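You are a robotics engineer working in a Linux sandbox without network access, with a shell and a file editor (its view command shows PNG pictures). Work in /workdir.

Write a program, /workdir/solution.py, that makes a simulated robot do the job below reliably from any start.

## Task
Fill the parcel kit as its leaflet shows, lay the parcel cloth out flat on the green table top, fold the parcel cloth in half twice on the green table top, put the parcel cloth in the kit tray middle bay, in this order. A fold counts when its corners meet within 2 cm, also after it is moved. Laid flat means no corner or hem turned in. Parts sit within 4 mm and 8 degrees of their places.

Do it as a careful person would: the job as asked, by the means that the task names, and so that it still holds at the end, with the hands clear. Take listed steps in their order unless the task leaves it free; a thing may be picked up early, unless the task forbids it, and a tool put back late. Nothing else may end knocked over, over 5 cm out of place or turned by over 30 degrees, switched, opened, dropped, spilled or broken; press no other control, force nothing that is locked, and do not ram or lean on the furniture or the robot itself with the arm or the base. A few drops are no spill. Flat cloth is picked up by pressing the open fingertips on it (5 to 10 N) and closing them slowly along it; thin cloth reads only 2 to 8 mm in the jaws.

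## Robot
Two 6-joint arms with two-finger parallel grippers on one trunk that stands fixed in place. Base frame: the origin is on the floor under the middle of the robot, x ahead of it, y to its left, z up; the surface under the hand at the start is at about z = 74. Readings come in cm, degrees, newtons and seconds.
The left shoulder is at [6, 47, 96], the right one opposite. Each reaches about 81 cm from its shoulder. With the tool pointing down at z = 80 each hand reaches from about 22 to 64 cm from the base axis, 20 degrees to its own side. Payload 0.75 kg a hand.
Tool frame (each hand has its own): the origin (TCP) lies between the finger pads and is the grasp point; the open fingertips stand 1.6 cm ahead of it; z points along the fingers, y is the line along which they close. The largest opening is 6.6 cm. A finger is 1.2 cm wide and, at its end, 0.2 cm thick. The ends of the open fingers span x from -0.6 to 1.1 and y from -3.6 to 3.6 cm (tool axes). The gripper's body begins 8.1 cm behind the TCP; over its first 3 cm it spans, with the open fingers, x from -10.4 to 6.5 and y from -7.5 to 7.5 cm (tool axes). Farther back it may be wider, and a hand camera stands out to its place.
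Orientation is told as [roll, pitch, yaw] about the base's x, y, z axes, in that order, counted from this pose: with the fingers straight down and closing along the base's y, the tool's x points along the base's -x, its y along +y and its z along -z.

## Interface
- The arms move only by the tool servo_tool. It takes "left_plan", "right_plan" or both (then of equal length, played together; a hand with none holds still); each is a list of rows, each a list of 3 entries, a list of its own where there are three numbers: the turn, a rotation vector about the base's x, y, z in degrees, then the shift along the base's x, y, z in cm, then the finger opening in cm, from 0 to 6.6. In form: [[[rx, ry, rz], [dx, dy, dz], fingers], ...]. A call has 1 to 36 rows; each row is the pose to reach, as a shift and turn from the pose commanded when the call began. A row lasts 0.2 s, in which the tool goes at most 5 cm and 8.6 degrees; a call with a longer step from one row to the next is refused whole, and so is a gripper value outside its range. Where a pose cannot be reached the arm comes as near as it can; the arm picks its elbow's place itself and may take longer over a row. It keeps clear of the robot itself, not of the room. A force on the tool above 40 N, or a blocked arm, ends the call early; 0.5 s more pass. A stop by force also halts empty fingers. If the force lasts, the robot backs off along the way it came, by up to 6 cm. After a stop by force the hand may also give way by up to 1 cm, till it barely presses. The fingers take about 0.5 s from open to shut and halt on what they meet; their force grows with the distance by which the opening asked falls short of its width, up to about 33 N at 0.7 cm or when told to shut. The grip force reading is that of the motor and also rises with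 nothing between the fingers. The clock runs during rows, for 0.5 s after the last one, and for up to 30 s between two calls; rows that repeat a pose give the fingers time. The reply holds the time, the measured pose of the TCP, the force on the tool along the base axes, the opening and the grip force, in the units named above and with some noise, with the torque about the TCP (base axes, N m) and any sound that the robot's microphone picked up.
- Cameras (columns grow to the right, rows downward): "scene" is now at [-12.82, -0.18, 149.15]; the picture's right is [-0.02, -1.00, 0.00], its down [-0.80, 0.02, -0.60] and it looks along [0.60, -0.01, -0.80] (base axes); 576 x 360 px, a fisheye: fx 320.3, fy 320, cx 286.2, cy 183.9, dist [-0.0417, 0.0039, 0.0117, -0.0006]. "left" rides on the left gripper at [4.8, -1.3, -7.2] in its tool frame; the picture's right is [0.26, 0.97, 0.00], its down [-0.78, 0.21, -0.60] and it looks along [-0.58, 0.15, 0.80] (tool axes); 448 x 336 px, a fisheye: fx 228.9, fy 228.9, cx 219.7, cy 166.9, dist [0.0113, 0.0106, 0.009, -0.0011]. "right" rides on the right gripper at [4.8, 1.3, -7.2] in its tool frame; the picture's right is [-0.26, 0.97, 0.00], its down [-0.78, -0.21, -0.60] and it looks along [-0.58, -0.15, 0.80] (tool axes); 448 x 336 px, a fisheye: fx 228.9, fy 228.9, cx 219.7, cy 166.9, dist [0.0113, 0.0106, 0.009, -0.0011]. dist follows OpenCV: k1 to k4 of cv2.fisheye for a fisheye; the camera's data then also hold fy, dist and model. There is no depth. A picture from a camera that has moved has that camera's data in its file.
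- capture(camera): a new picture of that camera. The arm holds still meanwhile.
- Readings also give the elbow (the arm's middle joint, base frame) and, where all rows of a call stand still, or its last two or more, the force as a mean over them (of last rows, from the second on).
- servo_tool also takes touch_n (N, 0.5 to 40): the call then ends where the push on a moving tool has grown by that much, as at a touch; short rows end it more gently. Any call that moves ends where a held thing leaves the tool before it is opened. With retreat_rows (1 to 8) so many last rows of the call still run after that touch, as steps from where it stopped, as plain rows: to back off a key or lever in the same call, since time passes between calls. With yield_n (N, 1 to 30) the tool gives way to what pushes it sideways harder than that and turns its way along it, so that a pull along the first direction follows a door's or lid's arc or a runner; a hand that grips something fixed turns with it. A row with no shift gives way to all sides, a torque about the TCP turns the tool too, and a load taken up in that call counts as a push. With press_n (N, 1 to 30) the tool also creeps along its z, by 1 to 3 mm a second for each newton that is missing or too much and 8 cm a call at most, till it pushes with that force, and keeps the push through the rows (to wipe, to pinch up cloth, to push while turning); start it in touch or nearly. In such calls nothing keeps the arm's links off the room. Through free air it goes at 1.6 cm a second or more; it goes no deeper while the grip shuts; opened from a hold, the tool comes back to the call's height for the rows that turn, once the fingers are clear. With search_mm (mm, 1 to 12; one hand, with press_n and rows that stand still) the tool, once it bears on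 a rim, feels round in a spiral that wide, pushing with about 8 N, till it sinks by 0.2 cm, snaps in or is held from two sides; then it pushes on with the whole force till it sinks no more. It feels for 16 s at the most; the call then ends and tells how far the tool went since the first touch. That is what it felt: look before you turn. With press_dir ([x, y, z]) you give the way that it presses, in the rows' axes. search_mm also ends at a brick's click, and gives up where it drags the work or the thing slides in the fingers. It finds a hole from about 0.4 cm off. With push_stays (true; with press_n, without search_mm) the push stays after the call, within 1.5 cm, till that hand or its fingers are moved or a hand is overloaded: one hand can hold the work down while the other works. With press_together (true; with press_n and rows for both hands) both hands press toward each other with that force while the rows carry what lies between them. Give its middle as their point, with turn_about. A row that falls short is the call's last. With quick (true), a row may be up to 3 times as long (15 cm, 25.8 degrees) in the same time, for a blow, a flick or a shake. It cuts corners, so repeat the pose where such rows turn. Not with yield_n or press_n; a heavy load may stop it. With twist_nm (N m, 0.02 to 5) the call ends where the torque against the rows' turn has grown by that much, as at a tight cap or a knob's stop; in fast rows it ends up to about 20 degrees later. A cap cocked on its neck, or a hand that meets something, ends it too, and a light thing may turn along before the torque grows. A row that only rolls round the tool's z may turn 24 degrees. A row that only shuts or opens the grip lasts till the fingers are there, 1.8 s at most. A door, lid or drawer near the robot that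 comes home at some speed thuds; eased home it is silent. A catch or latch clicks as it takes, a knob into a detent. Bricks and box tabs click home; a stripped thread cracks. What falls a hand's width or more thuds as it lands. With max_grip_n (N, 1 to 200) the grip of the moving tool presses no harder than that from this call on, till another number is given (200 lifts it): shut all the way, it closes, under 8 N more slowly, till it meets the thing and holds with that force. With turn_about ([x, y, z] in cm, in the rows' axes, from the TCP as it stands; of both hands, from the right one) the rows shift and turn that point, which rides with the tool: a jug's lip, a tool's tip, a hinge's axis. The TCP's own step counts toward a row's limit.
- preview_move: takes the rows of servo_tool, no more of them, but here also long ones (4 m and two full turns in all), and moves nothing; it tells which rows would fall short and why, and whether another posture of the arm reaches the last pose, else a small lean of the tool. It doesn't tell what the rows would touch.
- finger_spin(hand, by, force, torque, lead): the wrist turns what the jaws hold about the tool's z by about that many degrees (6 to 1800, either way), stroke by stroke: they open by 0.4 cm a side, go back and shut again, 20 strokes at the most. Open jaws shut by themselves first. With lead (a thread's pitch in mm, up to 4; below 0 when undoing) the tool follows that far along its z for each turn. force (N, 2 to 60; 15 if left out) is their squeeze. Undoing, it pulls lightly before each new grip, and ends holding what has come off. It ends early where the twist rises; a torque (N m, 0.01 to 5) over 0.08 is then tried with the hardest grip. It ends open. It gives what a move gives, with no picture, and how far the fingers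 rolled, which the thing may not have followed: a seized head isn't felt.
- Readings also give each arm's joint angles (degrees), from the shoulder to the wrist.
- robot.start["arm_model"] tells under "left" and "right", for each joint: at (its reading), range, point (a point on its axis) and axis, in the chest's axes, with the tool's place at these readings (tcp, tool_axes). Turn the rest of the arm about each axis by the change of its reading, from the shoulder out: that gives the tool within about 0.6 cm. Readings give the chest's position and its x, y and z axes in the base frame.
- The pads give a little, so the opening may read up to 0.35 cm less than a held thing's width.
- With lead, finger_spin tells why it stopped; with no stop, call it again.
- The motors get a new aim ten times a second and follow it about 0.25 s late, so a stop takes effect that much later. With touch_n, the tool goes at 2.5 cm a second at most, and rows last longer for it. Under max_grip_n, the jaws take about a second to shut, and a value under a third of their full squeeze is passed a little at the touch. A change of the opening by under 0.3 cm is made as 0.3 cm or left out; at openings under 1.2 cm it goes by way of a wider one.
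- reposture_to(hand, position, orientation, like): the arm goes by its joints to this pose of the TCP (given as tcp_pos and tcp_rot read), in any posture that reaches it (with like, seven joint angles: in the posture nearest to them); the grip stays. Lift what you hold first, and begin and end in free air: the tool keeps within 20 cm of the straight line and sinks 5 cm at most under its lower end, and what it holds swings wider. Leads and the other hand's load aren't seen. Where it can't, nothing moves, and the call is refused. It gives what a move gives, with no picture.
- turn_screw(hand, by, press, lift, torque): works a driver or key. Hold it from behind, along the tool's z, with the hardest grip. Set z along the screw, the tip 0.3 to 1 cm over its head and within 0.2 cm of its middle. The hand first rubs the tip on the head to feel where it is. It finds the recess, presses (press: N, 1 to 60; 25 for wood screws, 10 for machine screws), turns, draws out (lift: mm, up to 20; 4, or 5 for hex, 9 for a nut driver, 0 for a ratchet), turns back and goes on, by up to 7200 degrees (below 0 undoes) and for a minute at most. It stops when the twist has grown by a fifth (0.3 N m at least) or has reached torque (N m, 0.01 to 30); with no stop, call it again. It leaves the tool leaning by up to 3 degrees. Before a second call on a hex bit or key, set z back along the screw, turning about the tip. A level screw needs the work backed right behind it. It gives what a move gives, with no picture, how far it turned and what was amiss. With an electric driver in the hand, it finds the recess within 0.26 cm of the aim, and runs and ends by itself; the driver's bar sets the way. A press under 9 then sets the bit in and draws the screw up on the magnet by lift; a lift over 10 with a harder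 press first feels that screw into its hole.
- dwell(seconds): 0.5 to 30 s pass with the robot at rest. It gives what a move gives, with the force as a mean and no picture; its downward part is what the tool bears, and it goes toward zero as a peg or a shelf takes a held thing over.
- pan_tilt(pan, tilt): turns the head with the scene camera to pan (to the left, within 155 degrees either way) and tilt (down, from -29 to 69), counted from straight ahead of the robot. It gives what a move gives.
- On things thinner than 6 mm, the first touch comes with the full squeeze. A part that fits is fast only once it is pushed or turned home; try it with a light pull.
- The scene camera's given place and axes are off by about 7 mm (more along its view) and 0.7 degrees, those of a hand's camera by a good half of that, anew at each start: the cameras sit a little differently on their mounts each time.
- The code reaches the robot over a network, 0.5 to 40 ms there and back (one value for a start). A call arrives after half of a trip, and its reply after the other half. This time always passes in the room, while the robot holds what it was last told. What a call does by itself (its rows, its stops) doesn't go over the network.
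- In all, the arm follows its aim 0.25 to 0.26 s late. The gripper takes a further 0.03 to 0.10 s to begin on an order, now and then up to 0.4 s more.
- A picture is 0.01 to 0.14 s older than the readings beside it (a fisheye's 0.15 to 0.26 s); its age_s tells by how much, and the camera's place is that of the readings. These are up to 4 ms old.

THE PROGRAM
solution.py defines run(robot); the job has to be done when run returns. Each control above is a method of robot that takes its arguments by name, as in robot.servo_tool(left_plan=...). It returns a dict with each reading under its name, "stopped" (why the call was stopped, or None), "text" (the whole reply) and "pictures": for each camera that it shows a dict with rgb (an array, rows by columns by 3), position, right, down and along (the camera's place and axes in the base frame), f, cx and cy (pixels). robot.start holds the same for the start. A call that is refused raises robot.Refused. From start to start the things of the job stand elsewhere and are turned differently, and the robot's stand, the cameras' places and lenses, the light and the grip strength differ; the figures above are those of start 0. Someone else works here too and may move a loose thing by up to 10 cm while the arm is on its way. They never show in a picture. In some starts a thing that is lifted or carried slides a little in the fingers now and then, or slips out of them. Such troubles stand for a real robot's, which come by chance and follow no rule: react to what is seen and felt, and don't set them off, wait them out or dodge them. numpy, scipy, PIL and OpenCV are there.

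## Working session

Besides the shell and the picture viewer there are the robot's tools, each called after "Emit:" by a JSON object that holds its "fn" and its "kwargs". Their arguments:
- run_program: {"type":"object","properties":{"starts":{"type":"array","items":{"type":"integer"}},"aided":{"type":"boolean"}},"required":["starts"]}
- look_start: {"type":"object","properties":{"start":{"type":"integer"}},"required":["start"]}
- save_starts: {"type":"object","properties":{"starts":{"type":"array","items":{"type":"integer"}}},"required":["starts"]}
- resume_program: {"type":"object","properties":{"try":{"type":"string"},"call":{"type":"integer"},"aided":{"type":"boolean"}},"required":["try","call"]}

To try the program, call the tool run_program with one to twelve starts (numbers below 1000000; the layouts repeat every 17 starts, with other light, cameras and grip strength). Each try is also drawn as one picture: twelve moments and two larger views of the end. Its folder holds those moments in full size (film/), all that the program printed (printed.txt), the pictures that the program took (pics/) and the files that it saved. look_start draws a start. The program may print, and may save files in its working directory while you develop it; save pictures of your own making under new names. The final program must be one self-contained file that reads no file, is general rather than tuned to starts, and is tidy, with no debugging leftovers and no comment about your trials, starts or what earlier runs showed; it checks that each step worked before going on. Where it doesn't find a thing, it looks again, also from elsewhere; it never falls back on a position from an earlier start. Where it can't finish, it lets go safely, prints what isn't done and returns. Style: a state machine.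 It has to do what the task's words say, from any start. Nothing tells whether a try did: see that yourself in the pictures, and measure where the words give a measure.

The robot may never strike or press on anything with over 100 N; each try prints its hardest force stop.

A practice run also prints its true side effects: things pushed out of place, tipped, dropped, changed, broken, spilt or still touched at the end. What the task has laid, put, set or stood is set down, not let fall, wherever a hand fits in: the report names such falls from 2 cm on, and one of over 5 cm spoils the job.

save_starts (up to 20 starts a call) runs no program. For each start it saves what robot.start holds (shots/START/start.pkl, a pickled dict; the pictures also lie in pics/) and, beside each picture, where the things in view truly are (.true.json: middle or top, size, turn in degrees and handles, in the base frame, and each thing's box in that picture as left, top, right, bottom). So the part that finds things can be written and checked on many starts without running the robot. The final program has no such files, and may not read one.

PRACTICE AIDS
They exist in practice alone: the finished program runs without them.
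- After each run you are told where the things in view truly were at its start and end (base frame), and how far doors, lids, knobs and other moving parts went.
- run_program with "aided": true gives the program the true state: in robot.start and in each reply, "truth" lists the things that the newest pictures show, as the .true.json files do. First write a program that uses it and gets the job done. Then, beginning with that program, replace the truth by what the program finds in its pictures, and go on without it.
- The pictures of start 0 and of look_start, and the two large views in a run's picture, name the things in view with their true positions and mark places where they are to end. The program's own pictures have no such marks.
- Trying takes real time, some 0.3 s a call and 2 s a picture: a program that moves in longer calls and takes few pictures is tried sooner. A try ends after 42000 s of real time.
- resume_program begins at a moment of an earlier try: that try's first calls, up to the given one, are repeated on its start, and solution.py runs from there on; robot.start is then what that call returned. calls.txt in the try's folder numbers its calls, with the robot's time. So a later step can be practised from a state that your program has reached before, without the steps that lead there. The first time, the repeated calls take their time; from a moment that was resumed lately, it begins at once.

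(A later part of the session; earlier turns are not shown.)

```bash
cd /workdir && cat src/h_cloth.py
```

```text
# ---------------------------------------------------------------- laying out, folding and stowing the cloth

class Cloth:
    """Spreads the cloth by its corners, folds it twice, and lays it in the tray.

    It is folded from far to near, then from right to left, so its four corners end at the near left.
    """

    SIZES = ((SHORT, LONG), (LONG, SHORT / 2), (LONG / 2, SHORT / 2))
    BACKS, SIDES = (X, -Y), (Y, -X)
    DUTIES = ("the cloth is not laid flat", "its first fold is not made", "its second fold is not made",
              "it is not in the middle bay")

    def __init__(self, rig, finder):
        self.rig, self.finder = rig, finder
        self.hands = Hands(rig, finder.cloth)
        self.outline = self.expected = None
        self.lengthwise = self.tail = self.opposite = None
        self.rounds = self.folds = self.misses = self.stage = 0

    @property
    def board(self):
        """Where the leaflet begins, behind the place for the cloth."""
        return apply(self.finder.leaflet.T, [[0, -LEAFLET.WIDTH / 2, 0], [0, 8, 0]])[:, 0].min()

    @property
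    def wall(self):
        """Where the tray begins, to the right of the place for the cloth."""
        return apply(self.finder.tray.T, TRAY.pieces()[0])[:, 1].max()

    # ------------------------------------------------------------ looking

    def picture(self, arm=None):
        view = self.rig.picture(arm)
        for thing in (self.finder.leaflet, self.finder.tray):
            for piece in thing.shape.pieces():
                view.hide(apply(thing.T, piece), 2)
        dbg.view(self, view)  # DBG
        return view

    def seen(self, *views):
        return Outline(views, self.finder.front)

    def look(self):
        """Looks at the cloth from both sides, and again wherever its border was hidden."""
        rig, finder = self.rig, self.finder
        points, self.expected = self.expected, None
        for arm in rig.arms:
            arm.grip = OPEN
        if points is None:
            rig.park(*rig.arms)
            finder.overview()
            points = self.seen(self.picture()).rim[::10]
        middle, views = points.mean(0), []
        wanted = {arm: points[np.sign(arm.shoulder[1]) * (points - middle)[:, 1] > -3] for arm in rig.arms}
        for distance in (36, 30, 38):
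            goals = {arm: rig.viewpoint(arm, on_table((own.min(0) + own.max(0)) / 2), distance,
                                        pitches=(-15, -30, -45, 0), points=on_table(own)) for arm, own in wanted.items()}
            goals = {arm: T for arm, T in goals.items() if T is not None}
            crowded = len(goals) == 2 and apart(*(arm.balls(T, OPEN) for arm, T in goals.items())) < 4
            for group in [{arm: T} for arm, T in goals.items()] if crowded else [goals]:
                rig.go_all(({rig.other(arm): rig.other(arm).park for arm in group} if crowded else {}) | group)
                views += [self.picture(arm) for arm in group]
            scene = self.picture()
            self.outline = self.seen(scene, *views)
            hidden = self.outline.rim[~self.outline.sure]
            if len(hidden) < 12:
                break
            hidden = hidden[norm(hidden - hidden[len(hidden) // 2]) < 15]
            wanted = {min(rig.arms, key=lambda arm: norm(arm.shoulder[:2] - hidden.mean(0))): hidden}
        finder.cloth.shape, finder.cloth.T = Heap(self.outline.chart, self.outline.mask), np.eye(4)
        dbg.outline(self, [scene] + views)  # DBG

    def approach(self, grabs, poses):
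        """Brings the hands over their pinches, makes sure that the cloth still lies as it did, and gives what they see."""
        self.hands.hover({arm: shifted(T, -grabs[arm].draw) for arm, T in poses.items()},
                         {arm: grab.opening for arm, grab in grabs.items()})
        now = self.seen(*map(self.picture, grabs))
        inner = cv2.erode(np.uint8(self.outline.mask), np.ones((7, 7))) > 0
        gone = (inner & (now.seen > 0) & (now.values < 0.2)).sum() * Outline.STEP ** 2
        log('gone', gone)  # DBG
        if gone > 15:
            raise Retry("the cloth has been moved")
        return now

    def left_behind(self, arm, ear):
        """Whether a layer still lies at an ear that this hand has lifted."""
        view = self.picture(arm)
        points = ear.start + mesh(np.linspace(-0.5, 2, 8), np.linspace(-0.5, 2, 8)) @ (ear.along, ear.across)
        share = (sample(view.covered(), view.pixel(points)) * view.sees(points)).mean()
        log('behind', share, view.sees(points).mean()); dbg.shots(self, 'peek'); share = dbg.behind(ear.tip, self.folds, share)  # DBG
        return share > 0.3

    def inspect(self):
        """Tells the step that the cloth is ready for."""
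        self.look()
        margins = ((1.2, 2.4), (2.2, 3.5), (2.8, 3.5))[self.folds]
        fault = self.outline.fault(self.SIZES[self.folds], *margins, self.folds == 0)
        if fault and self.folds and dbg.V.get('go on'): log('FAULT', fault); fault = None  # DBG
        if fault:
            print(f"the cloth is not {'folded well' if self.folds else 'flat'} yet: {fault}")
            self.folds = self.misses = 0
        self.stage = 0 if fault else self.folds + 1
        return "spread" if fault else "fold" if self.folds < 2 else "stow"

    # ------------------------------------------------------------ spreading

    def pairs(self):
        """Pairs of corners, the most promising first."""
        found = []
        for a, b in itertools.combinations(self.outline.corners()[:7], 2):
            line = b.point - a.point
            value = (0.12 + a.score) * (0.12 + b.score)
            for corner, way in ((a, line), (b, -line)):
                sure, off = min(1, corner.score / 0.4), abs(wrap(corner.inward - heading(way)))
                value *= 1 - sure + sure * (0.15 + 1.5 * np.exp(-((off - 50) / 22) ** 2))
            if self.outline.hem(a.point, b.point) > 0.85 and norm(line) > 22:
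                value *= 4 if norm(line) > 36 else 2.5
            if self.lengthwise is not None and abs(wrap(heading(line) - self.lengthwise, 180)) < 20:
                value *= 3
            if self.opposite is not None:
                held = sum(norm(self.opposite - c.point).min() < 8 for c in (a, b))
                value *= 0.05 if held != 1 else 4 if norm(line) > 35 else 1
            if self.tail is not None:
                value *= 1.5 ** sum((c.point - self.outline.middle) @ self.tail > 4 for c in (a, b))
            if 17 < norm(line) < LONG + 2.5:
                found.append((value, a, b))
        return sorted(found, key=lambda entry: -entry[0])

    @staticmethod
    def corner_grab(corner):
        return Grab(corner.point + 2.3 * turn(2, corner.inward)[:, 0], corner.inward + 90, 4.4,
                    slack=30 if corner.score > 0.2 else 45)

    def lift_plan(self, corners):
        """The grabs that bring two corners up side by side, and to which side the cloth will trail from them."""
        left, right = self.rig.arms
        grabs = {arm: self.corner_grab(corner) for arm, corner in corners.items()}
        line, middle = grabs[left].point - grabs[right].point, (grabs[left].point + grabs[right].point) / 2
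        body = sum(c.score * turn(2, c.inward)[:, 0] for c in corners.values()) + 0.02 * (self.outline.middle - middle)
        sense, swivel = np.sign(np.cross(body, line)[2]), wrap(90 - heading(line))
        shares = np.array([0, 0.33, 0.66, 1])
        centres = middle + shares[:, None] * (on_table((36, 6)) - middle) + (7 + 25 * shares[:, None]) * Z
        for arm, side in ((left, 1), (right, -1)):
            spin = np.clip(wrap(90 - 90 * sense - 45 * side * sense - corners[arm].inward - swivel), -50, 50)
            grabs[arm].stops = [*(centres + side * 0.46 * turn(2, shares * swivel) @ line),
                                on_table((35 - 12 * sense, 9 + 18 * side), 1)]
            grabs[arm].spins = np.r_[shares, 1] * (swivel + spin)
        return grabs, sense

    def choose(self):
        """The best pair of corners that the hands can take: grabs, plan and side; None if there is none."""
        left, right = self.rig.arms
        pairs, ease, options = self.pairs(), {}, []
        for value, a, b in pairs:
            for corners in ({left: a, right: b}, {left: b, right: a}):
                for key in corners.items():
                    if key not in ease:
                        ease[key] = self.hands.ease(key[0], self.corner_grab(key[1]))
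                if unit(corners[left].point - corners[right].point)[1] > -0.45 and value > 0.18 * pairs[0][0]:
                    options.append((sum(ease[key] for key in corners.items()) / 4 - np.log(value), corners))
        for cost, corners in sorted(options, key=lambda entry: entry[0])[:4]:
            if np.isfinite(cost):
                grabs, sense = self.lift_plan(corners)
                effort, plan = self.hands.plan(grabs)
                log('pair', cost, effort, sense, [(a.name, c.point[:2], c.inward, c.score) for a, c in corners.items()])  # DBG
                if plan:
                    return grabs, plan, sense
        return None

    def hang(self, tips):
        """How far the cloth hangs down between the hands."""
        view, drops = self.picture(), np.arange(45, 15, -0.5)
        points = np.linspace(*tips, 15)[:, None] - drops[:, None] * Z
        covered = (sample(view.covered(), view.pixel(points)) * view.sees(points)).mean(0) > 0.25
        log('hang', drops[covered.argmax()], covered.any())  # DBG
        return np.clip(drops[covered.argmax()] - 1 if covered.any() else SHORT - 3, 24, LONG - 3)

    def spread(self):
        """Lifts two corners, stretches the cloth between them and lays it down trailing."""
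        hands = self.hands
        self.rounds += 1
        choice = self.choose()
        if not choice or self.rounds % 8 == 0:
            return "fetch"
        grabs, plan, sense = choice
        self.approach(grabs, plan[0])
        hands.take(grabs, plan[0], dict.fromkeys(grabs, 0.12))
        self.finder.cloth.T = None
        hands.carry(plan[1:-1], 2.5)
        self.lay_out(hands.stretch(plan[-2]), sense)
        return "inspect"

    def lay_out(self, span, sense):
        """Lays down the cloth that hangs between the hands, trailing from them along x with this sense."""
        rig, hands, front = self.rig, self.hands, self.finder.front
        sides = dict(zip(rig.arms, (Y, -Y)))
        long_side = 32.5 < span < 40
        length = SHORT - 3 if span < 40 else 23.0
        if span <= 32.5:
            hands.carry(hands.onward({arm: [on_table((35, 4), 44) + span / 2 * side] for arm, side in sides.items()}), 2.5)
            length = self.hang([apply(arm.tcp, PAD) for arm in rig.arms])
        depth = min(length + 3, SHORT)
        least = front + (1.3 if front < 20 else 2.5)
        near = np.clip(self.board - SHORT - 4.4, least, max(23, least)) + (SHORT - depth) / 2
        drag = np.clip(self.board + 2 - near - depth if sense > 0 else near - 17.8, 2.5, 5)
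        for back, aside in itertools.product((0, 1.5, 3.5), (0, -2.5, 3)):
            middle = on_table((near + depth / 2, max(9.3 if span > 32.5 else 6, self.wall + 8 + span / 2) + aside))
            end = middle - sense * (depth / 2 - 3 - back) * X
            way = trailing(end, sense * X, length, drag, length + 3 - depth)
            draws = {arm: 1.5 * (sense * X - side) for arm, side in sides.items()}
            landings = {arm: Grab(end + span / 2 * side - draws[arm], upright_yaw(arm.tcp) + 90, 4.6, draws[arm], 30)
                        for arm, side in sides.items()}
            plan = hands.onward({arm: way + span / 2 * side for arm, side in sides.items()}, landings)
            if plan:
                break
        log('lay', span, sense, near, length, back, aside, plan and list(plan[-1].values()))  # DBG
        hands.lay(landings, plan)
        self.tail, self.opposite = sense * X, end + np.outer((0.5, -0.5), span * Y) if span >= 40 else None
        self.lengthwise = 90 if long_side else 0 if length > 35 and span > 22 else None
        self.expect(middle, X * depth, Y * max(span + 6, 34))

    def expect(self, middle, one, other):
        """Notes a rectangle as the place where the cloth should now be."""
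        shares = mesh(*[np.linspace(-0.54, 0.54, 7)] * 2)
        points = (middle + shares[np.abs(shares).max(1) > 0.5] @ (one, other))[:, :2]
        self.expected = np.maximum(points, (self.finder.front + 0.8, -np.inf))

    def fetch(self):
        """Brings the cloth within reach of both hands, or shakes it up, by taking it with one."""
        rig, hands, options = self.rig, self.hands, []
        middle, shake = self.outline.middle, self.rounds % 8 == 0
        for corner, arm in itertools.product(self.outline.corners()[:7], rig.arms):
            grab = self.corner_grab(corner)
            lead = unit(on_table((36, 3)) - middle)
            end = on_table((36, 3), 1) + 9 * lead
            grab.stops = [grab.point + 6 * Z, *([on_table((33, 3 - 8 * arm.sign), 44)] * shake), end + 6 * Z, end]
            grab.spins = np.zeros(len(grab.stops))
            options.append((hands.ease(arm, grab) / 3 - 3 * unit(corner.point - middle) @ lead - corner.score, arm, grab))
        for _, arm, grab in sorted(options, key=lambda entry: entry[0])[:6]:
            plan = hands.plan({arm: grab})[1]
            if plan:
                log('fetch', arm.name, grab.point, grab.stops[-1])  # DBG
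                self.approach({arm: grab}, plan[0])
                hands.take({arm: grab}, plan[0], {arm: 0.12})
                self.finder.cloth.T = self.lengthwise = self.tail = self.opposite = None
                hands.carry(plan[1:], 2.5)
                hands.release([arm])
                return "inspect"
        raise Retry("no hand reaches the cloth")

    def put_down(self):
        """After a mishap: lowers what the hands still hold onto the middle of the table, and frees them."""
        rig, hands = self.rig, self.hands
        arms, self.expected = hands.holding, None
        for arm in rig.arms:
            if arm not in arms:
                rig.fingers({arm: max(arm.width, 3.0)})
                rig.rise(arm)
        if len(arms) == 1:
            rig.park(rig.other(arms[0]))
        tips = np.array([apply(arm.tcp, PAD) for arm in arms])
        if arms and (tips[:, 2].max() > TABLE + 4 or tips[:, 1].max() < self.wall):
            middle, height = tips.mean(0), tips[:, 2].max() - TABLE
            offsets = (tips - middle) * (1, 1, 0)
            offsets *= 15 / max(15, norm(offsets[0]))
            lifts = [on_table(middle, 36), on_table((38, 2), 36)] * int(middle[1] < self.wall + 5)
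            for x, y in ((29, 6), (33, 9), (27, 0), (36, 3)):
                way = np.array((lifts or [on_table((42, y), min(height, 36))])
                               + [on_table((x + 7, y), min(height, 36) / 2 + 1), on_table((x, y), 1)])
                plan = hands.onward({arm: way + offset for arm, offset in zip(arms, offsets)})
                if plan:
                    hands.carry(plan)
                    break
            self.lengthwise = self.tail = self.opposite = None
        if arms:
            hands.release(arms)

    # ------------------------------------------------------------ folding

    def crease_grabs(self, ends, tips, away):
        """The grabs that lift the cloth by the crease between its ends, and trail its hems to the place for their tips."""
        across, layers = unit(ends[0] - ends[1]), self.folds + 1
        opening, inset = ((5.5, 2.8), (6.4, 1.3))[self.folds]
        hang = (self.SIZES[self.folds][0] - opening) / 2
        side = np.cross(Z, away) * np.sign(np.cross(Z, away) @ across)
        swivel, half = wrap(heading(side) - heading(across)), norm(ends[0] - ends[1]) / 2 - inset
        way = trailing(tips - (hang + 0.5) * away, away, hang, 5) + 0.3 * layers * Z
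        middle = ends.mean(0) + dbg.V.get('bias', (0.33, 0.95))[self.folds] * turn(2, -swivel) @ away
        grabs = {}
        for arm, sense in zip(self.rig.arms, (1, -1)):
            grab = grabs[arm] = Grab(middle + sense * half * across, heading(across) + 90, opening)
            last = tips - (hang + 0.5) * away + 0.7 * layers * Z
            grab.stops = np.vstack([grab.point + (hang + 5) * Z, np.vstack([way, last]) + sense * half * side])
            grab.spins = swivel * np.r_[0, np.ones(len(way) + 1)]
        return grabs

    def crease_ways(self):
        """Ways to fold by the crease, the best first: its ends, the place for the hems' tips, and the way they point."""
        quad = self.outline.quad()
        middles = (quad + np.roll(quad, -1, 0)) / 2
        ends = min((middles[::2], middles[1::2]), key=lambda ends: abs(norm(ends[0] - ends[1]) - self.SIZES[self.folds][1]))
        ends = ends[np.argsort(-ends @ self.SIDES[self.folds])]
        for x, y in itertools.product((0, 1.5, -1.5), (0, -2.5)):
            yield ends, on_table((max(26, self.finder.front + 5.5) + x, dbg.V.get('strip', 12) + y)), -X

    def fold(self):
        """Pinches the cloth at both ends of the crease, lifts it so that it hangs double, and lays it down trailing."""
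        hands = self.hands
        for ends, tips, away in self.crease_ways():
            grabs = self.crease_grabs(ends, tips, away)
            cost, plan = hands.plan(grabs)
            log('fold way', ends[:, :2].round(1).tolist(), tips[:2], cost)  # DBG
            if plan:
                break
        else:
            print("the hands do not reach the crease")
            self.folds = 0
            return "spread"
        self.approach(grabs, plan[0])
        dbg.status('before fold')  # DBG
        hands.take(grabs, plan[0], dict.fromkeys(grabs, (0.12, 0.29)[self.folds]), 9 + self.folds)
        self.finder.cloth.T = None
        hands.carry(plan[1:3], 2.0)
        self.rig.call("dwell", seconds=0.5)
        dbg.shots(self, 'hanging')  # DBG
        hands.carry(plan[3:], 1.5)
        dbg.shots(self, 'landing')  # DBG
        hands.loosen(dict.fromkeys(grabs, 2.5 * (Z - away)), 3.0)
        length, width = self.SIZES[self.folds]
        self.expect(tips - length / 4 * away, length / 2 * away, width * np.cross(Z, away))
        self.folds, self.misses = self.folds + 1, 0
        return "inspect"

    def put_back(self, grabs, poses):
        """Undoes pinches that have left a layer behind."""
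        print("a layer of the cloth was left behind")
        self.hands.lay(grabs, [poses])
        self.expected, self.misses = self.outline.rim[::10], self.misses + 1
        return "inspect"

    # ------------------------------------------------------------ stowing

    def stow(self):
        """Takes the packet with one finger on its four corners, which keeps them together, and trails it into the bay."""
        rig, hands, finder, arm = self.rig, self.hands, self.finder, self.rig.right
        quad = self.outline.quad()
        finder.follow(finder.tray, rig.picture())
        k = (quad @ sum(self.BACKS)).argmin()
        corner, middle = quad[k], quad.mean(0)
        across, along = unit(np.array(sorted((quad[k - 1] - corner, quad[k - 3] - corner), key=norm)))
        angles = (40, 15, 70)
        options = []
        for number, sense in itertools.product(range(len(angles)), (1, -1)):
            ear = Ear(corner, along, across, angles[(self.misses + number) % len(angles)], (1.6, 1.6))
            grab = ear.pinch(OPEN, 6)
            swivel = wrap(heading(sense * finder.tray.T[:, 0]) - heading(along))
            R, away = turn(2, swivel), unit(middle - grab.shut)
            hang = ((quad - ear.at(OPEN)) @ away).max()
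            place = apply(finder.tray.T, (TRAY.FLOOR + 0.2) * Z) + R @ (grab.point - middle)
            grab.landing = Grab(place, grab.closing + swivel, OPEN, R @ grab.draw)
            way = trailing(grab.landing.shut, R @ away, hang, 4)
            high = [on_table(point, hang + 14) for point in (middle, (middle + way[0]) / 2, way[0])]
            grab.stops = np.array([grab.shut + 6 * away + 8 * Z, grab.shut + 7 * away + (hang + 5) * Z, *high, *way])
            grab.spins = swivel * np.r_[0, 0, 0.2, 0.6, np.ones(len(way) + 1)]
            cost, plan = hands.plan({arm: grab})
            log('stow way', number, sense, cost)  # DBG
            options.append((cost + 6 * number + abs(swivel) / 180, plan, {arm: grab}, ear))
        _, plan, grabs, ear = min(options, key=lambda entry: entry[0])
        if not plan:
            raise Retry("the right hand cannot take the packet to the tray")
        log('stow', corner, grabs[arm].point, grabs[arm].closing, [plan[0][arm], plan[-1][arm]])  # DBG
        self.approach(grabs, plan[0])
        hands.take(grabs, plan[0], {arm: 0.4}, 12)
        hands.carry(plan[1:2])
        if self.left_behind(arm, ear):
            return self.put_back(grabs, plan[0])
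        finder.cloth.T = None
        hands.carry(plan[2:7])
        dbg.shots(self, 'hanging')  # DBG
        hands.lay({arm: grabs[arm].landing}, plan[7:])
        return "check"

    def check(self):
        """Looks whether the packet lies in the middle bay, inside its walls."""
        rig, tray = self.rig, self.finder.tray
        floor = apply(tray.T, mesh(np.linspace(-7, 7, 15), np.linspace(-5, 5, 11), [TRAY.FLOOR + 1]))
        walls = apply(tray.T, TRAY.lines[np.abs(TRAY.lines[:, 1]) < 10, :3])
        goal = rig.viewpoint(rig.right, pos(tray.T), 28, pitches=(-30, -15, -45, 0), points=walls)
        if goal is not None:
            rig.go(rig.right, goal)
        view = rig.picture(rig.right)
        filled, covered = ((sample(view.share("cloth", "white", "tinted"), view.pixel(points)) > 0.5)[view.sees(points)]
                           for points in (floor, walls))
        log('check', filled.sum(), len(filled), covered.sum(), len(covered)); dbg.view(self, view, 'check'); dbg.status('stowed')  # DBG
        if filled.sum() < 0.4 * len(filled) + 1:
            raise Retry("the packet is not in the middle bay")
        self.stage = len(self.DUTIES)
        return "finish"
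```

```bash
cd /workdir && cat src/g_cloth.py
```

```text
# ---------------------------------------------------------------- handling cloth

LEANS = np.array([np.zeros(3)] + [angle * axis for angle in (12, 24, 36, 48) for axis in ring(12)])
LEANED = np.array([rot(lean) for lean in LEANS])


def trailing(end, away, length, drag, slack=0.0):
    """Stops that lay hanging cloth down so that it trails from just short of end in the direction away.

    Its tail meets the table on a slant and is dragged a little; the slack is piled up halfway along.
    """
    shares, piled = np.array([[1.0, 1.0, 0.75, 0.5, 0.5, 0.25, 0.1], [1, 1, 1, 1, 0, 0, 0]])[..., None]
    length -= slack
    stops = (end + ((length + drag - 3) * shares - 0.09 * length * np.sin(np.pi * shares)) * away
             + (length * shares + slack * piled + 0.7) * Z)
    stops[0] += 3 * away + 3.5 * Z
    return stops


def upright_yaw(T):
    return heading(swing(T[:3, 2], -Z) @ T[:3, 1]) - 90


def contact(T):
    """The point of the shut fingertips that bears on the table at this pose, in the tool's axes."""
    return PAD - 0.85 * np.clip(T[..., 2, :1] / 0.2, -1, 1) * X


class Grab:
    """A pinch: the open fingertips stand about a point, and the hand moves on by its draw while they shut.

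    They close along a heading, give or take the slack; the heel raises the finger on the heading's side.
    The cloth is then carried through the stops (places for the fingertips, with the hand's spins about
    the vertical) to the landing, a pinch that is undone.
    """

    def __init__(self, point, closing, opening, draw=np.zeros(3), slack=0, heel=0.0):
        self.point, self.closing, self.opening, self.draw, self.slack = point, closing, opening, draw, slack
        self.heel = rot(heel * turn(2, closing - 90)[:, 0])
        self.stops, self.spins, self.landing = (), (), None

    @property
    def shut(self):
        return self.point + self.draw

    def attitudes(self, yaw):
        """The orientations of the tool that serve at this yaw, and their costs."""
        pitches = np.arange(-48, 49, 4)
        return self.heel @ tool(yaw, pitches), (pitches / 28) ** 2

    def widen(self, by):
        """Opens it wider, on the side to which the hand draws; tells how far that moves the shut fingers."""
        by = min(by, OPEN - self.opening)
        shift = by / 2 * unit(self.draw)
        self.point, self.draw, self.opening = self.point + shift, self.draw + shift, self.opening + by
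        return 2 * shift


class Ear:
    """A corner whose edges run along and across, with a line that leads into the cloth from so far inside them."""

    def __init__(self, tip, along, across, angle, margins):
        self.tip, self.along, self.across = tip, along, across
        self.start = tip + np.dot(margins, (along, across))
        self.way = turn(2, angle)[:2, 0] @ (along, across)

    def at(self, depth):
        return self.start + depth * self.way

    def pinch(self, opening, heel=0.0):
        """Gathers the ear towards the inner finger, which stands still."""
        return Grab(self.at(opening / 2), heading(self.way), opening, opening / 2 * self.way, heel=heel)


class Hands:
    """Pinches cloth with one hand or both, carries it and lays it down."""

    def __init__(self, rig, cloth):
        self.rig, self.cloth = rig, cloth

    @property
    def holding(self):
        return [arm for arm in self.rig.arms if arm.grip == 0 and not arm.load and arm.width > 0.07]

    # ------------------------------------------------------------ planning

    def stances(self, arm, point, yaw):
        """Poses and costs for holding the fingertips at a point."""
        R = LEANED @ tool(yaw)
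        poses = pose(point - R @ PAD, R)
        return poses, (norm(LEANS) / 30) ** 2 + self.rig.effort(arm, poses, poses, 1.5, [self.cloth])

    def footings(self, arm, grab, yaw):
        """For each yaw about this one: that yaw, and poses and costs for the shut fingers."""
        for off in range(-grab.slack, grab.slack + 1, 15):
            R, costs = grab.attitudes(yaw + off)
            poses = pose(grab.point, R) @ pose(-contact(R))
            poses[:, 2, 3] += grab.point[2] - lowest_tip(poses, grab.opening)
            efforts = self.rig.effort(arm, poses, shifted(poses, 5 * Z), grab.opening, [self.cloth])
            if grab.draw.any():
                poses = shifted(poses, grab.draw)
                efforts = np.maximum(efforts, self.rig.effort(arm, poses, poses, 1.5, [self.cloth]))
            yield yaw + off, poses, costs + (off / 25) ** 2 + efforts

    def pinches(self, arm, grab):
        return [entry for flip in (-90, 90) for entry in self.footings(arm, grab, grab.closing + flip)
                if np.isfinite(entry[2]).any()]

    def landings(self, arm, grab, yaw):
        """Poses and costs for undoing this pinch, for a hand that comes with about this yaw."""
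        _, poses, costs = zip(*self.footings(arm, grab, yaw + wrap(grab.closing + 90 - yaw, 180)))
        return np.concatenate(poses), np.concatenate(costs)

    def ease(self, arm, grab):
        return min((costs.min() for _, _, costs in self.pinches(arm, grab)), default=np.inf)

    def courses(self, arm, grab):
        """For each yaw at which the hand can pinch: the poses and costs at the pinch, each stop and the landing."""
        for yaw, poses, costs in self.pinches(arm, grab):
            last = [self.landings(arm, grab.landing, yaw + grab.spins[-1])] if grab.landing else []
            course = [(poses, costs)]
            for stop, spin in zip(grab.stops, grab.spins):
                if all(np.isfinite(costs).any() for _, costs in course + last):
                    course.append(self.stances(arm, stop, yaw + spin))
            if all(np.isfinite(costs).any() for _, costs in course + last):
                yield course + last

    def together(self, choices, before):
        """The cheapest cost and poses, one of each hand's choices, that keep the hands apart."""
        ranked = []
        for arm, (poses, costs) in choices.items():
            if before:
                jumps = np.abs(arm.ik(poses)[0] - arm.ik(before[arm])[0]).max(1)
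                costs = np.where(jumps < 150, costs + norm(poses[:, :3, 2] - before[arm][:3, 2]), np.inf)
            best = np.argsort(costs)[:min(28, np.isfinite(costs).sum())]
            centres, radii = arm.balls(poses[best], 2.5)
            ranked.append([(costs[k], poses[k], (own, radii)) for k, own in zip(best, centres)])
        for entries in sorted(itertools.product(*ranked), key=lambda entries: sum(e[0] for e in entries)):
            if len(entries) == 1 or apart(entries[0][2], entries[1][2]) > 2.0:
                return sum(e[0] for e in entries), {arm: e[1] for arm, e in zip(choices, entries)}
        return np.inf, None

    def plan(self, grabs):
        """The cost, and the hands' poses at the pinch, each stop and the landing."""
        def least(courses):
            return sum(costs.min() * (0.2 if k else 1) for course in courses for k, (_, costs) in enumerate(course))

        best = (np.inf, None)
        options = itertools.product(*(list(self.courses(arm, grab)) for arm, grab in grabs.items()))
        for courses in sorted(options, key=least)[:25]:
            total, plan = 0, []
            for choices in zip(*courses):
                if max(total, least(courses)) < best[0]:
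                    cost, poses = self.together(dict(zip(grabs, choices)), plan and plan[-1])
                    total += cost * (0.2 if plan else 1)
                    plan.append(poses)
            if len(plan) == len(courses[0]) and total < best[0]:
                best = (total, plan)
        return best

    def onward(self, stops, landings=None):
        """The poses that take the hands on through these stops, and to their landings; None if there are none."""
        yaws = {arm: upright_yaw(arm.tcp) for arm in stops}
        steps = [{arm: self.stances(arm, point, yaws[arm]) for arm, point in zip(stops, points)}
                 for points in zip(*stops.values())]
        if landings:
            steps.append({arm: self.landings(arm, grab, yaws[arm]) for arm, grab in landings.items()})
        plan = [{arm: arm.tcp for arm in stops}]
        for choices in steps:
            plan.append(self.together(choices, plan[-1])[1])
            if not plan[-1]:
                return None
        return plan[1:]

    # ------------------------------------------------------------ moving

    def staging(self, arm, T, away):
        """A pose in free air, farther from the other hand, from which the tool glides to T."""
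        poses = np.array([shifted(T, 1.5 * away + back * unit(arm.shoulder - pos(T)) + up * Z)
                          for back, up in ((5, 3), (5, 8), (2.5, 8), (0, 8))] + [T])
        ways = np.array([shifted(T, share * (pos(poses) - pos(T))) for share in (1, 0.7, 0.4)])
        gaps = self.rig.clearance(arm, ways.reshape(-1, 4, 4), alone=True).reshape(3, -1) + [[0], [0.5], [1]]
        return poses[np.where(arm.ik(poses)[1] > 0, np.minimum(gaps.min(0), 2.0), -np.inf).argmax()]

    def hover(self, poses, openings):
        """Brings the hands over these poses, and parks a hand that has none."""
        for arm, opening in openings.items():
            arm.grip = opening
        above = {arm: shifted(T, 5 * Z) for arm, T in poses.items()}
        goals = {arm: arm.park for arm in self.rig.arms if norm(pos(arm.tcp) - pos(arm.park)) > 3} | above
        crowded = len(above) == 2 and apart(*(arm.balls(T, OPEN) for arm, T in above.items())) < 7
        if crowded:
            middle = np.mean([pos(T) for T in above.values()], 0)
            goals = {arm: self.staging(arm, T, unit(pos(T) - middle)) for arm, T in above.items()}
        self.rig.go_all(goals)
        if crowded:
            self.rig.glide({arm: [T] for arm, T in above.items()})

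    def press(self, poses, force):
        """Presses the fingertips down at these poses; gives the poses at which they bear."""
        def push(poses):
            self.rig.must({arm: np.array([arm.pressing(arm.ik(T)[0], share * force) for share in (0, 0.4, 0.8, 1)])
                           for arm, T in poses.items()}, free=False, cloth="pressed")

        self.rig.glide({arm: [shifted(T, 0.3 * Z)] for arm, T in poses.items()}, 0.6, free=False, cloth="held")
        push(poses)
        gaps = {arm: arm.tcp[2, 3] - T[2, 3] for arm, T in poses.items()}
        others = {arm: shifted(poses[arm], (gap - 0.1 * (gap > 0)) * Z) for arm, gap in gaps.items() if abs(gap - 0.05) > 0.25}
        if others:
            push(others)
        log('pressed', [(pos(a.tcp) - pos(T), a.force, a.tcp[2, 1] * 57, a.tcp[2, 0] * 57) for a, T in poses.items()])  # DBG
        return poses | others

    def stroke(self, poses, moves, openings, force):
        """Presses the fingertips down and draws them along, while they slowly go to these openings."""
        poses = self.press(poses, force)
        rows = int(max(abs(openings[arm] - arm.width) for arm in poses) / 0.35) + 1
        shares = np.linspace(0, 1, rows + 1)[1:, None]
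        paths = {arm: np.array([arm.pressing(q, force) for q in arm.ik(shifted(T, shares * moves[arm]))[0]])
                 for arm, T in poses.items()}
        self.rig.must(paths, free=False, openings=openings, cloth="pressed", max_grip_n=200)
        log('stroked', [(pos(a.tcp) - pos(T) - moves[a], a.force, a.width) for a, T in poses.items()])  # DBG

    def lift(self, arms, height):
        """Raises the fingertips to this height, whether or not the pleats stay in them."""
        self.rig.glide({arm: [shifted(arm.tcp, (TABLE + height - lowest_tip(arm.tcp)) * Z)] for arm in arms},
                       0.9, free=False, cloth="held")

    def take(self, grabs, poses, least, force=9):
        """Pinches until each hand holds cloth of at least its given thickness."""
        for attempt in range(4):
            starts = {arm: shifted(T, -grabs[arm].draw) for arm, T in poses.items()}
            self.rig.glide({arm: [shifted(T, Z)] for arm, T in starts.items()})
            self.stroke(starts, {arm: grabs[arm].draw for arm in poses}, dict.fromkeys(poses, 0), force + attempt)
            self.lift(poses, 2.0)
            log('lifted', attempt, [(a.name, grabs[a].opening, a.width) for a in poses]); dbg.shots(self, 'pinched')  # DBG
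            poses = {arm: T for arm, T in poses.items() if arm.width < (least[arm] if attempt < 2 else 0.07)}
            if not poses:
                return
            if any(grabs[arm].draw.any() for arm in poses):
                self.undo(grabs, poses)
            poses = {arm: shifted(T, grabs[arm].widen(0.5)) for arm, T in poses.items()}
            self.rig.fingers({arm: grabs[arm].opening for arm in poses})
        raise Retry("a pinch caught no cloth")

    def carry(self, plan, step=2.0, free=False):
        if not plan:
            raise Retry("the hands cannot carry the cloth that way")
        self.rig.glide({arm: [poses[arm] for poses in plan] for arm in plan[0]}, step, free=free, cloth="held")
        if len(self.holding) < len(plan[0]):
            raise Retry("the cloth has left the fingers")

    def stretch(self, poses):
        """Draws the hands apart along y until the cloth holds them back; tells how far apart they are then."""
        left, right = self.rig.arms
        for _ in range(22):
            poses = {left: shifted(poses[left], 0.8 * Y), right: shifted(poses[right], -0.8 * Y)}
            self.carry([poses], 1.0)
            span = norm(apply(left.tcp, PAD) - apply(right.tcp, PAD))
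            if (poses[left] - poses[right] - left.tcp + right.tcp)[1, 3] > 0.6 or span > 41:
                break
        return span

    def undo(self, grabs, poses):
        """Opens the fingers while they press, which smooths the cloth between them."""
        self.stroke(poses, {arm: -grabs[arm].draw for arm in poses}, {arm: grabs[arm].opening for arm in poses}, 6)
        self.lift(poses, 1.8)

    def lay(self, grabs, plan):
        """Carries the cloth along the plan, undoes the pinches at its end, and draws the hands back."""
        self.carry(plan and plan[:-1] + [{arm: shifted(T, up * Z) for arm, T in plan[-1].items()} for up in (2.4, 0.9)], 1.7)
        dbg.shots(self, 'landing')  # DBG
        self.undo(grabs, plan[-1])
        self.rig.glide({arm: [shifted(arm.tcp, 7 * Z)] for arm in grabs})

    def loosen(self, moves, opening):
        """Opens the fingers a little where they stand, and draws the hands out of the cloth by these moves."""
        self.rig.fingers(dict.fromkeys(moves, opening), step=0.9)
        dbg.shots(self, 'opened')  # DBG
        self.rig.glide({arm: [shifted(arm.tcp, move), shifted(arm.tcp, move + 7 * Z)] for arm, move in moves.items()},
                       1.4, free=False, cloth="held")

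    def release(self, arms):
        self.rig.fingers({arm: 4.0 for arm in arms}, step=1.5)
        self.rig.glide({arm: [shifted(arm.tcp, 2 * Z), shifted(arm.tcp, 9 * Z)] for arm in arms}, 1.8)
```

```bash
cd /workdir && cat dev/xp.py dev/e8_tail.py; cat dev/t31.py
```

```text
# ---- dev: quick clear, truth-aimed fold-2 and stow experiments
import os, time, traceback, json
def bias(job):
    A, B = [], []
    for t in job.finder.parts:
        c = [np.array(u['centre']) for u in dbg.STATE.get('truth') or [] if u['name'] == t.shape.name]
        if t.T is not None and c:
            c = min(c, key=lambda p: norm(p - t.middle))
            if norm(c - t.middle) < 2.5: A.append(c[:2]); B.append(t.middle[:2])
    if len(A) > 3:
        A, B = np.array(A), np.array(B); a, b = A - A.mean(0), B - B.mean(0)
        ang = np.degrees(np.arctan2((a[:, 0] * b[:, 1] - a[:, 1] * b[:, 0]).sum(), (a * b).sum()))
        R = turn(2, ang); dbg.BIAS[0] = pose(np.r_[B.mean(0), 0] - R @ np.r_[A.mean(0), 0], R); log('BIAS', len(A), ang, B.mean(0) - A.mean(0))
def clear(job):
    rig, f, kit = job.rig, job.finder, job.kit; L, R = rig.arms
    todo = [t for t in [f.black, f.pink] + f.parts if t.T is not None and t.middle[0] < 64 and abs(t.middle[1] - 8) < (44 if isinstance(t.shape, Block) else 36)]
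    dump = {L: pose((25, 84, 92), tool(60)), R: pose((25, -92, 92), tool(-60))}
    for _ in range(14):
        jobs = {}
        for arm in (L, R):
            for t in sorted(todo, key=lambda t: norm(t.middle - arm.shoulder)):
                w = kit.picks(arm, t) if all(t is not o for o, _ in jobs.values()) else None
                if w and all(apart(arm.balls(w[0][1], OPEN), o.balls(T, OPEN)) > 6 for o, (_, T) in jobs.items()): jobs[arm] = (t, w[0][1]); break
        if not jobs: break
        try:
            for a, (t, T) in jobs.items(): a.grip = wide(t.shape); todo.remove(t)
            rig.go_all({a: backed(T, 6) for a, (t, T) in jobs.items()})
            rig.glide({a: [T] for a, (t, T) in jobs.items()}, 2.5); rig.fingers({a: 0 for a in jobs})
            log('clear', [(t.shape.name, a.width) for a, (t, T) in jobs.items()])
            for a, (t, T) in jobs.items(): t.T = None
            rig.glide({a: [shifted(T, 17 * Z)] for a, (t, T) in jobs.items()}, 4)
            rig.go_all({a: dump[a] for a in jobs}); rig.fingers({a: OPEN for a in jobs})
        except Retry as e:
            log('RETRY', e); rig.fingers({a: OPEN for a in rig.arms}); [rig.rise(a) for a in rig.arms]
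    for slot in kit.slots: slot.thing = True
    return 'inspect'
def flat2(p): return on_table(p)
def tips_at(c, name, frame=None):
    dbg.shots(c, name); C = dbg.own(); D = norm(C[:, None, :2] - C[:, :2])
    near = [(a.name[0], k, (apply(inv(a.tcp), C[k]) - PAD).round(1).tolist()) for a in c.rig.arms for k in range(4) if norm(C[k] - apply(a.tcp, PAD)) < 7]
    log('XP', name, 'spread %.1f' % D.max(), 'rel', (C - np.r_[C[:, :2].mean(0), TABLE]).round(1).tolist(), 'tool', near); return C
def strip(c):
    "right end and left end: ids of the true tips, their innermost visible corner, the crease corner; along (to the left), across (to the crease)"
    C, quad = dbg.own(), c.outline.quad(); order = np.argsort(C[:, 1]); q = quad[np.argsort(quad[:, 1])]
    near = [e[e[:, 0].argmin()] for e in (q[:2], q[2:])]; far = [e[e[:, 0].argmax()] for e in (q[:2], q[2:])]
    along = unit(far[1] - far[0]); across = np.cross(along, Z)
    return C, (order[:2], order[2:]), near, far, along, across
def end_ears(C, ids, near, far, inward, across):
    "ears at the tips and at the crease corner of one end"
    P = on_table(C[ids]) - near
    return (Ear(near, inward, across, 0, (min((P @ inward).min() - 0.9, -0.5), np.clip((P @ across).max() + 0.8, 1, 3))),
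            Ear(far, inward, -across, 0, (-0.6, 1.6)))
def pick(c, grabs, plan):
    c.approach(grabs, plan[0]); tips_at(c, 'before fold')
    c.hands.take(grabs, plan[0], dict.fromkeys(grabs, 0.07), 9); tips_at(c, 'taken'); c.finder.cloth.T = None
def to_tips(c, arms, ids, others, shift, height, spread):
    "stops that bring the held tips over the other tips"
    C = tips_at(c, 'aim'); pad = apply(arms[0].tcp, PAD); off = (C[ids].mean(0) - pad) * (1, 1, 0)
    off = off if norm(off) < 3 else 0 * off
    goal = on_table(C[others].mean(0) + shift - off, height); log('aim', off, goal)
    return {a: [goal + k * spread + 1.5 * Z, goal + k * spread] for k, a in enumerate(arms)}
def fold_flipped(c, two):
    rig, hands = c.rig, c.hands; L, R = rig.arms; C, ids, near, far, along, across = strip(c); w = dbg.V.get('w', 5.3); k = 0 if two else 1
    u = along if two else -along; ears = end_ears(C, ids[k], near[k], far[k], u, across); total = LONG - w + 0.6; arms = [L, R][:1 + two]
    for y in (8, 5, 11, 2) if two else (0,):
        grabs = {a: e.pinch(w, 2.5) for a, e in zip(arms, ears)}
        for g in grabs.values():
            t = g.shut + u * ((y - g.shut[1]) if two else (near[0] - g.shut) @ u)
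            way = [(-22.5, 22), (-18.5, 19), (-9, 13), (-3, 5.5)] if two else [(-27, 13), (-18.5, 16), (-9, 13), (-3, 5.5)]
            g.stops = np.vstack([g.shut + 3 * u + 6 * Z, t + np.array(way) @ (u, Z), t + 1.5 * Z]); g.spins = np.zeros(6)
        cost, plan = hands.plan(grabs); log('fold2 way', y, cost, plan and list(plan[0].values()))
        if plan: break
    else: return False
    pick(c, grabs, plan); hands.carry(plan[1:-1], 1.8)
    spread = (apply(R.tcp, PAD) - apply(L.tcp, PAD)) * (1, 1, 0)
    hands.carry(hands.onward(to_tips(c, arms, ids[k], ids[1 - k], 0.4 * u, 1.5, spread)), 1.0); tips_at(c, 'landed')
    rig.fingers(dict.fromkeys(arms, 2.0), step=0.7); tips_at(c, 'opened')
    rig.glide({a: [shifted(a.tcp, 8 * Z)] for a in arms}, 1.2, free=False, cloth='held'); C = tips_at(c, 'folded')
    c.expect(on_table(C.mean(0)) - 9 * u + 7 * across, 22 * u, 15 * across); return True
def fold_laid(c):
    rig, hands = c.rig, c.hands; L, R = arms = rig.arms; C, ids, near, far, u, across = strip(c); w = dbg.V.get('w', 5.3); H = LONG - w + 0.6
    ears = end_ears(C, ids[0], near[0], far[0], u, across)
    for y, dx in itertools.product((-7, -4, -10, -1), (0, -2, 2)):
        grabs = {a: e.pinch(w, 2.5) for a, e in zip(arms, ears)}
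        for g in grabs.values():
            t = g.shut + u * (y - g.shut[1]) + dx * X
            way = [(12, 24), (10, H + 4), (-5, H + 4.2), (-2, H + 0.7), (0.22 * H + 5, 0.78 * H), (LONG / 2 + 1.5, H - LONG / 2 + 0.5), (14, 12), (8, 6), (w, 1.5)]
            g.stops = np.vstack([g.shut + 3 * u + 6 * Z, t + np.array(way) @ (u, Z)]); g.spins = np.zeros(10)
        cost, plan = hands.plan(grabs); log('fold2 way', y, dx, cost, plan and list(plan[0].values()))
        if plan: break
    else: return False
    pick(c, grabs, plan); hands.carry(plan[1:5], 2.2); rig.call('dwell', seconds=0.8); tips_at(c, 'hanging'); hands.carry(plan[5:8], 1.6); C = tips_at(c, 'tail')
    spread = (apply(R.tcp, PAD) - apply(L.tcp, PAD)) * (1, 1, 0); rel = dbg.V.get('rel', 'tip'); g = w - 0.9
    t = on_table(C[ids[1]].mean(0)) + ((0.6 if rel == 'tip' else g) * u); p = apply(L.tcp, PAD); shares = np.array([[0.7], [0.42]])
    way = t + Z + (p - t - Z) * shares - 0.1 * np.sin(np.pi * shares) * ((p - t) @ u) * u + 0.8 * across
    hands.carry(hands.onward({a: way + k * spread for k, a in enumerate(arms)}), 1.6)
    stops = to_tips(c, arms, ids[0], ids[1], (0.6 if rel == 'tip' else g) * u, 0.8, spread)
    if rel == 'tip':
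        hands.carry(hands.onward(stops), 1.0); tips_at(c, 'landed'); rig.fingers(dict.fromkeys(arms, 2.0), step=0.7); tips_at(c, 'opened')
    else:
        lands = {}
        for a, s in stops.items():
            G = lands[a] = Grab(on_table(s[1]), heading(u), w, heel=rel); G.draw = w / 2 * G.heel @ u; G.point = on_table(G.point - G.draw)
        plan = hands.onward(dict.fromkeys(arms, ()), lands) or hands.onward(stops)[1:]
        hands.carry([{a: shifted(T, up * Z) for a, T in plan[0].items()} for up in (2.4, 1.0)], 1.0); tips_at(c, 'landed')
        hands.stroke({a: shifted(T, 0.4 * Z) for a, T in plan[0].items()}, {a: -lands[a].draw for a in arms}, dict.fromkeys(arms, w), 4); tips_at(c, 'opened')
    rig.glide({a: [shifted(a.tcp, 8 * Z)] for a in arms}, 1.2, free=False, cloth='held'); C = tips_at(c, 'folded')
    c.expect(on_table(C.mean(0)) + 10 * u + 7 * across, 22 * u, 15 * across); return True
def fold_crease(c):
    C, ids, near, far, u, across = strip(c); ends = np.array([np.mean(near, 0), np.mean(far, 0)]); m = ends.mean(0)
    c.crease_ways = lambda: [(e, on_table((m[0] + dx, y)), -Y) for y in (-10, -7) for dx in (0, -2) for e in (ends, ends[::-1])]
    c.fold(); tips_at(c, 'folded'); ok = c.folds == 2; c.folds = 1; return ok
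def fold2(job):
    c = job.cloth; how = dbg.V['fold2']
    ok = {'two': lambda: fold_flipped(c, True), 'one': lambda: False, 'crease': lambda: fold_crease(c), 'laid': lambda: fold_laid(c)}[how]()
    if not ok: log('XP one hand'); ok = fold_flipped(c, False)
    c.folds = 2
    return 'inspect' if ok else 'finish'
def stow(job):
    c = job.cloth; rig, hands, finder, arm = c.rig, c.hands, c.finder, c.rig.right; quad = c.outline.quad(); C = on_table(dbg.own())
    k = norm(quad - np.median(C, 0)).argmin(); corner, middle = quad[k], quad.mean(0)
    across, along = unit(np.array(sorted((quad[k - 1] - corner, quad[k - 3] - corner), key=norm))); P = np.stack([(C - corner) @ along, (C - corner) @ across], 1); options = []
    for number, sense in itertools.product(range(3), (1, -1)):
        angle = (dbg.V['stow'], 45, 0)[number]; d = np.array([1, 1]) / 2 ** .5; e = d * (1, -1)
        m = {0: (min(P[:, 0].min() - .9, -.5), np.clip(P[:, 1].max() + .7, 1, 3)), 90: (np.clip(P[:, 0].max() + .7, 1, 4), min(P[:, 1].min() - .9, -.5)), 45: min((P @ d).min() - .9, .3) * d + (P @ e).mean() * e}[angle]
        ear = Ear(corner, along, across, angle, m); grab = ear.pinch(OPEN, 6)
        swivel = wrap(heading(sense * finder.tray.T[:, 0]) - heading(along)); R, away = turn(2, swivel), unit(middle - grab.shut)
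        hang = ((quad - grab.shut) @ away).max(); twist = wrap(heading(away) - grab.closing)
        end = apply(finder.tray.T, (TRAY.FLOOR + 0.2) * Z) + R @ (ear.at(2.5) - middle); way = trailing(end, R @ away, hang, 3)
        high = [on_table(p, hang + 14) for p in (middle, (middle + way[0]) / 2, way[0])]
        grab.stops = np.array([grab.shut + 5 * away + 8 * Z, grab.shut + 7 * away + (hang + 5) * Z, *high, *way, end + 0.5 * Z])
        grab.spins = swivel * np.r_[0, 0, 0.2, 0.6, np.ones(len(way) + 2)] + twist * np.r_[0.4, np.ones(6), 0.8, 0.6, 0.6, 0.3, 0.1, 0]
        cost, plan = hands.plan({arm: grab}); log('stow way', angle, sense, cost); options.append((cost + 8 * number + abs(swivel) / 180, plan, {arm: grab}, angle))
        if number == 0 and sense == -1 and min(o[0] for o in options) < 8: break
    _, plan, grabs, angle = min(options, key=lambda entry: entry[0])
    if not plan: log('XP no stow plan'); return 'finish'
    log('XP stow', angle, P.round(1).tolist(), [plan[0][arm], plan[-1][arm]]); c.approach(grabs, plan[0]); tips_at(c, 'before stow')
    hands.take(grabs, plan[0], {arm: 0.07}, 11); tips_at(c, 'taken'); finder.cloth.T = None
    hands.carry(plan[1:7], 2.4); tips_at(c, 'hanging'); hands.carry(plan[7:], 1.5); tips_at(c, 'landed')
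    rig.fingers({arm: 2.2}, step=0.7); tips_at(c, 'opened'); rig.glide({arm: [shifted(arm.tcp, 10 * Z)]}, 1.2, free=False, cloth='held'); tips_at(c, 'stowed')
    return 'check'
def inspect(job):
    c = job.cloth; folds = c.folds; n = c.inspect(); C = dbg.own()
    if folds: return ('fold2', 'stow')[folds - 1]
    d = norm(C - np.roll(C, -1, 0)); o = dbg.tc()['lies_open']; good = o >= 0.955 and d[::2].min() > 27.8 and d[1::2].min() > 39.3
    log('XP flat?', c.rounds, 'seen', n, 'true', good, o, d)
    return 'fold' if (good and c.rounds) or (c.rounds >= 3 and o > 0.92) else 'finish' if c.rounds >= 5 else 'spread'
def drive(robot, variant, cap=80):
    if (again := dbg.resumed(robot, globals())): job, state = again
    else: job, state = Job(robot), 'wake'
    t0 = time.time(); dbg.V.update({'shots': 1, 'keep': 1, 'go on': 1, 'true behind': 1}); dbg.V.update(variant); log('VARIANT', dbg.V)
    def wrap_state(name, f):
        def g(job):
            if time.time() - t0 > 60 * cap and name not in ('finish', 'check') or name == dbg.V.get('stop'): log('TIME UP'); dbg.status('end'); return 'done'
            try:
                n = f(job); log('did', name, 'min', (time.time() - t0) / 60)
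                if name == 'survey': bias(job); n = 'clear'
                return n
            except Retry:
                if name in ('fold2', 'stow', 'check'): log('XP failed', traceback.format_exc()[-200:]); return 'done'
                raise
            except Exception as e:
                log('EXCEPTION', traceback.format_exc()); return 'done'
        return g
    Job.STATES = {k: wrap_state(k, f) for k, f in (Job.STATES | {'clear': clear, 'fold2': fold2, 'stow': stow, 'inspect': inspect, 'finish': lambda job: 'done'} | EXTRA).items()}
    Job.PATIENCE = {'kit': 20, 'cloth': 30}; job.run(state); log('REAL MIN', (time.time() - t0) / 60, 'cpu', time.process_time())
EXTRA = {}
def variant(k):
    j = k // 4
    return [dict(fold2='two', strip=10, stow=(90, 45, 90)[j]), dict(fold2='one', strip=12, stow=(90, 45, 0)[j]), dict(fold2='crease', strip=4.5, stow=(0, 45, 0)[j]),
            dict(fold2='laid', strip=12, stow=(0, 45, 90)[j], w=(5.3, 4.5, 5.0)[j], rel=('tip', -15, -5)[j])][k % 4]
def run(robot): drive(robot, variant(int(os.getcwd().split('start')[-1].split('_')[0]) - 63), 85)
# the experiment driver on the stand-in
import sys,time,os; sys.path.insert(0,'/workdir/dev')
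import fake,dbg,numpy as np
G={'__name__':'x'}; exec(compile(open('/workdir/solution.py').read(),'/workdir/solution.py','exec'),G); globals().update({k:v for k,v in G.items() if k[0]!='_'})
dbg.ECHO[0]=False; dbg.QUIET[0]=True; L=[]; G['log']=lambda *a: L.append(a); dbg.status=dbg.shots=lambda *a: None
def rect(m,a,b): return np.array([m+s*a/2+t*b/2 for s,t in ((1,1),(1,-1),(-1,-1),(-1,1))])
def step(job,f):
    t0,r0=time.process_time(),job.rig.robot.t
    try: n=f(job)
    except Retry as e: n='RETRY '+str(e)
    r='%s %.0fcpu %.0fs %s'%(n,time.process_time()-t0,job.rig.robot.t-r0,[dbg.fmt([x for x in a if not isinstance(x,list)])[:60] for a in L if a[0].endswith('way') or a[0].startswith('XP ')][-4:]); L.clear(); return r
for s in eval(sys.argv[1]):
    job=fake.make(G,s%17); R=job.rig.robot; c=job.cloth; dbg.V.update(variant(s-int(sys.argv[2]))); f=job.finder.front; print('==',s,dbg.V,'front %.1f board %.1f wall %.1f'%(f,c.board,c.wall),flush=True)
    least=f+(1.3 if f<20 else 2.5); near=np.clip(c.board-SHORT-4.4,least,max(23,least))
    R.poly=rect(on_table((near+SHORT/2,9.3)),X*SHORT,Y*LONG); c.expect(R.poly.mean(0),X*SHORT,Y*LONG); c.look(); print(' fold',step(job,Job.fold))
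    x,y=max(26,f+5.5),dbg.V['strip']; R.poly=rect(on_table((x+7.5,y)),X*15,Y*LONG); C=on_table([(x,y+20.3),(x+.5,y+20.6),(x+.5,y-20),(x,y-20.3)]); dbg.own=lambda: C; c.look()
    def tips_at(c,name):
        D=C.copy(); a=c.rig.left; ids=[0,1] if name and L and any(l[0]=='XP one hand' for l in L) else [2,3]
        if name=='aim' or name=='tail':
            D[ids]=apply(a.tcp,PAD)
            if ids==[2,3]: D[:2,1]=8 if dbg.V['fold2']=='two' else -7
        return D
    G['tips_at']=tips_at; print(' fold2',step(job,G['fold2']))
    t,u=((x,8),-Y) if dbg.V['fold2']=='two' else ((x,-8),Y); R.poly=rect(on_table(t)+10*u+7.5*X,X*15,Y*21); C=on_table([t]*4); c.expect(R.poly.mean(0),X*15,Y*21); c.look(); print(' stow',step(job,G['stow']))
```

```bash
cd /workdir && sed -i 's/max(26, self.finder.front + 5.5)/max(28, self.finder.front + 5.5)/' src/h_cloth.py && sed -i 's/max(26,f+5.5)/max(28,f+5.5)/' dev/t31.py && cat dev/xp.py dev/e8_tail.py > dev/e8.py && python3 dev/build.py dev/e8.py && cp -r src src_017 && cat dev/resume.txt; cd /workdir && timeout 550 python3 dev/t31.py "[66,70,73]" 63 2>&1 | cut -c1-400
```

```text
010_start0 010_start3
== 66 {'fold2': 'laid', 'strip': 12, 'stow': 0, 'w': 5.3, 'rel': 'tip'} front 17.9 board 58.5 wall -32.4
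 fold inspect 1cpu 26s ['(fold way [28. 12.] 1.69)']
 fold2 inspect 1cpu 37s ['(fold2 way -7 0 6.49)']
 stow check 1cpu 36s ['(stow way 0 1 1.43)', '(stow way 0 -1 2.05)', '(XP stow 0)']
== 70 {'fold2': 'laid', 'strip': 12, 'stow': 45, 'w': 4.5, 'rel': -15} front 17.9 board 51.8 wall -22.4
 fold inspect 1cpu 25s ['(fold way [28. 12.] 1.37)']
 fold2 inspect 1cpu 44s ['(fold2 way -7 0 6.61)']
 stow check 1cpu 35s ['(stow way 45 1 1.25)', '(stow way 45 -1 2.20)', '(XP stow 45)']
== 73 {'fold2': 'crease', 'strip': 4.5, 'stow': 0, 'w': 4.5, 'rel': -15} front 17.9 board 47.8 wall -32.4
 fold inspect 1cpu 25s ['(fold way [28.   4.5] 0.95)']
 fold2 inspect 1cpu 30s ['(fold way [ 35.55 -10.  ] inf)', '(fold way [ 35.55 -10.  ] 5.18)']
 stow check 1cpu 36s ['(stow way 0 1 1.37)', '(stow way 0 -1 2.30)', '(XP stow 0)']
```

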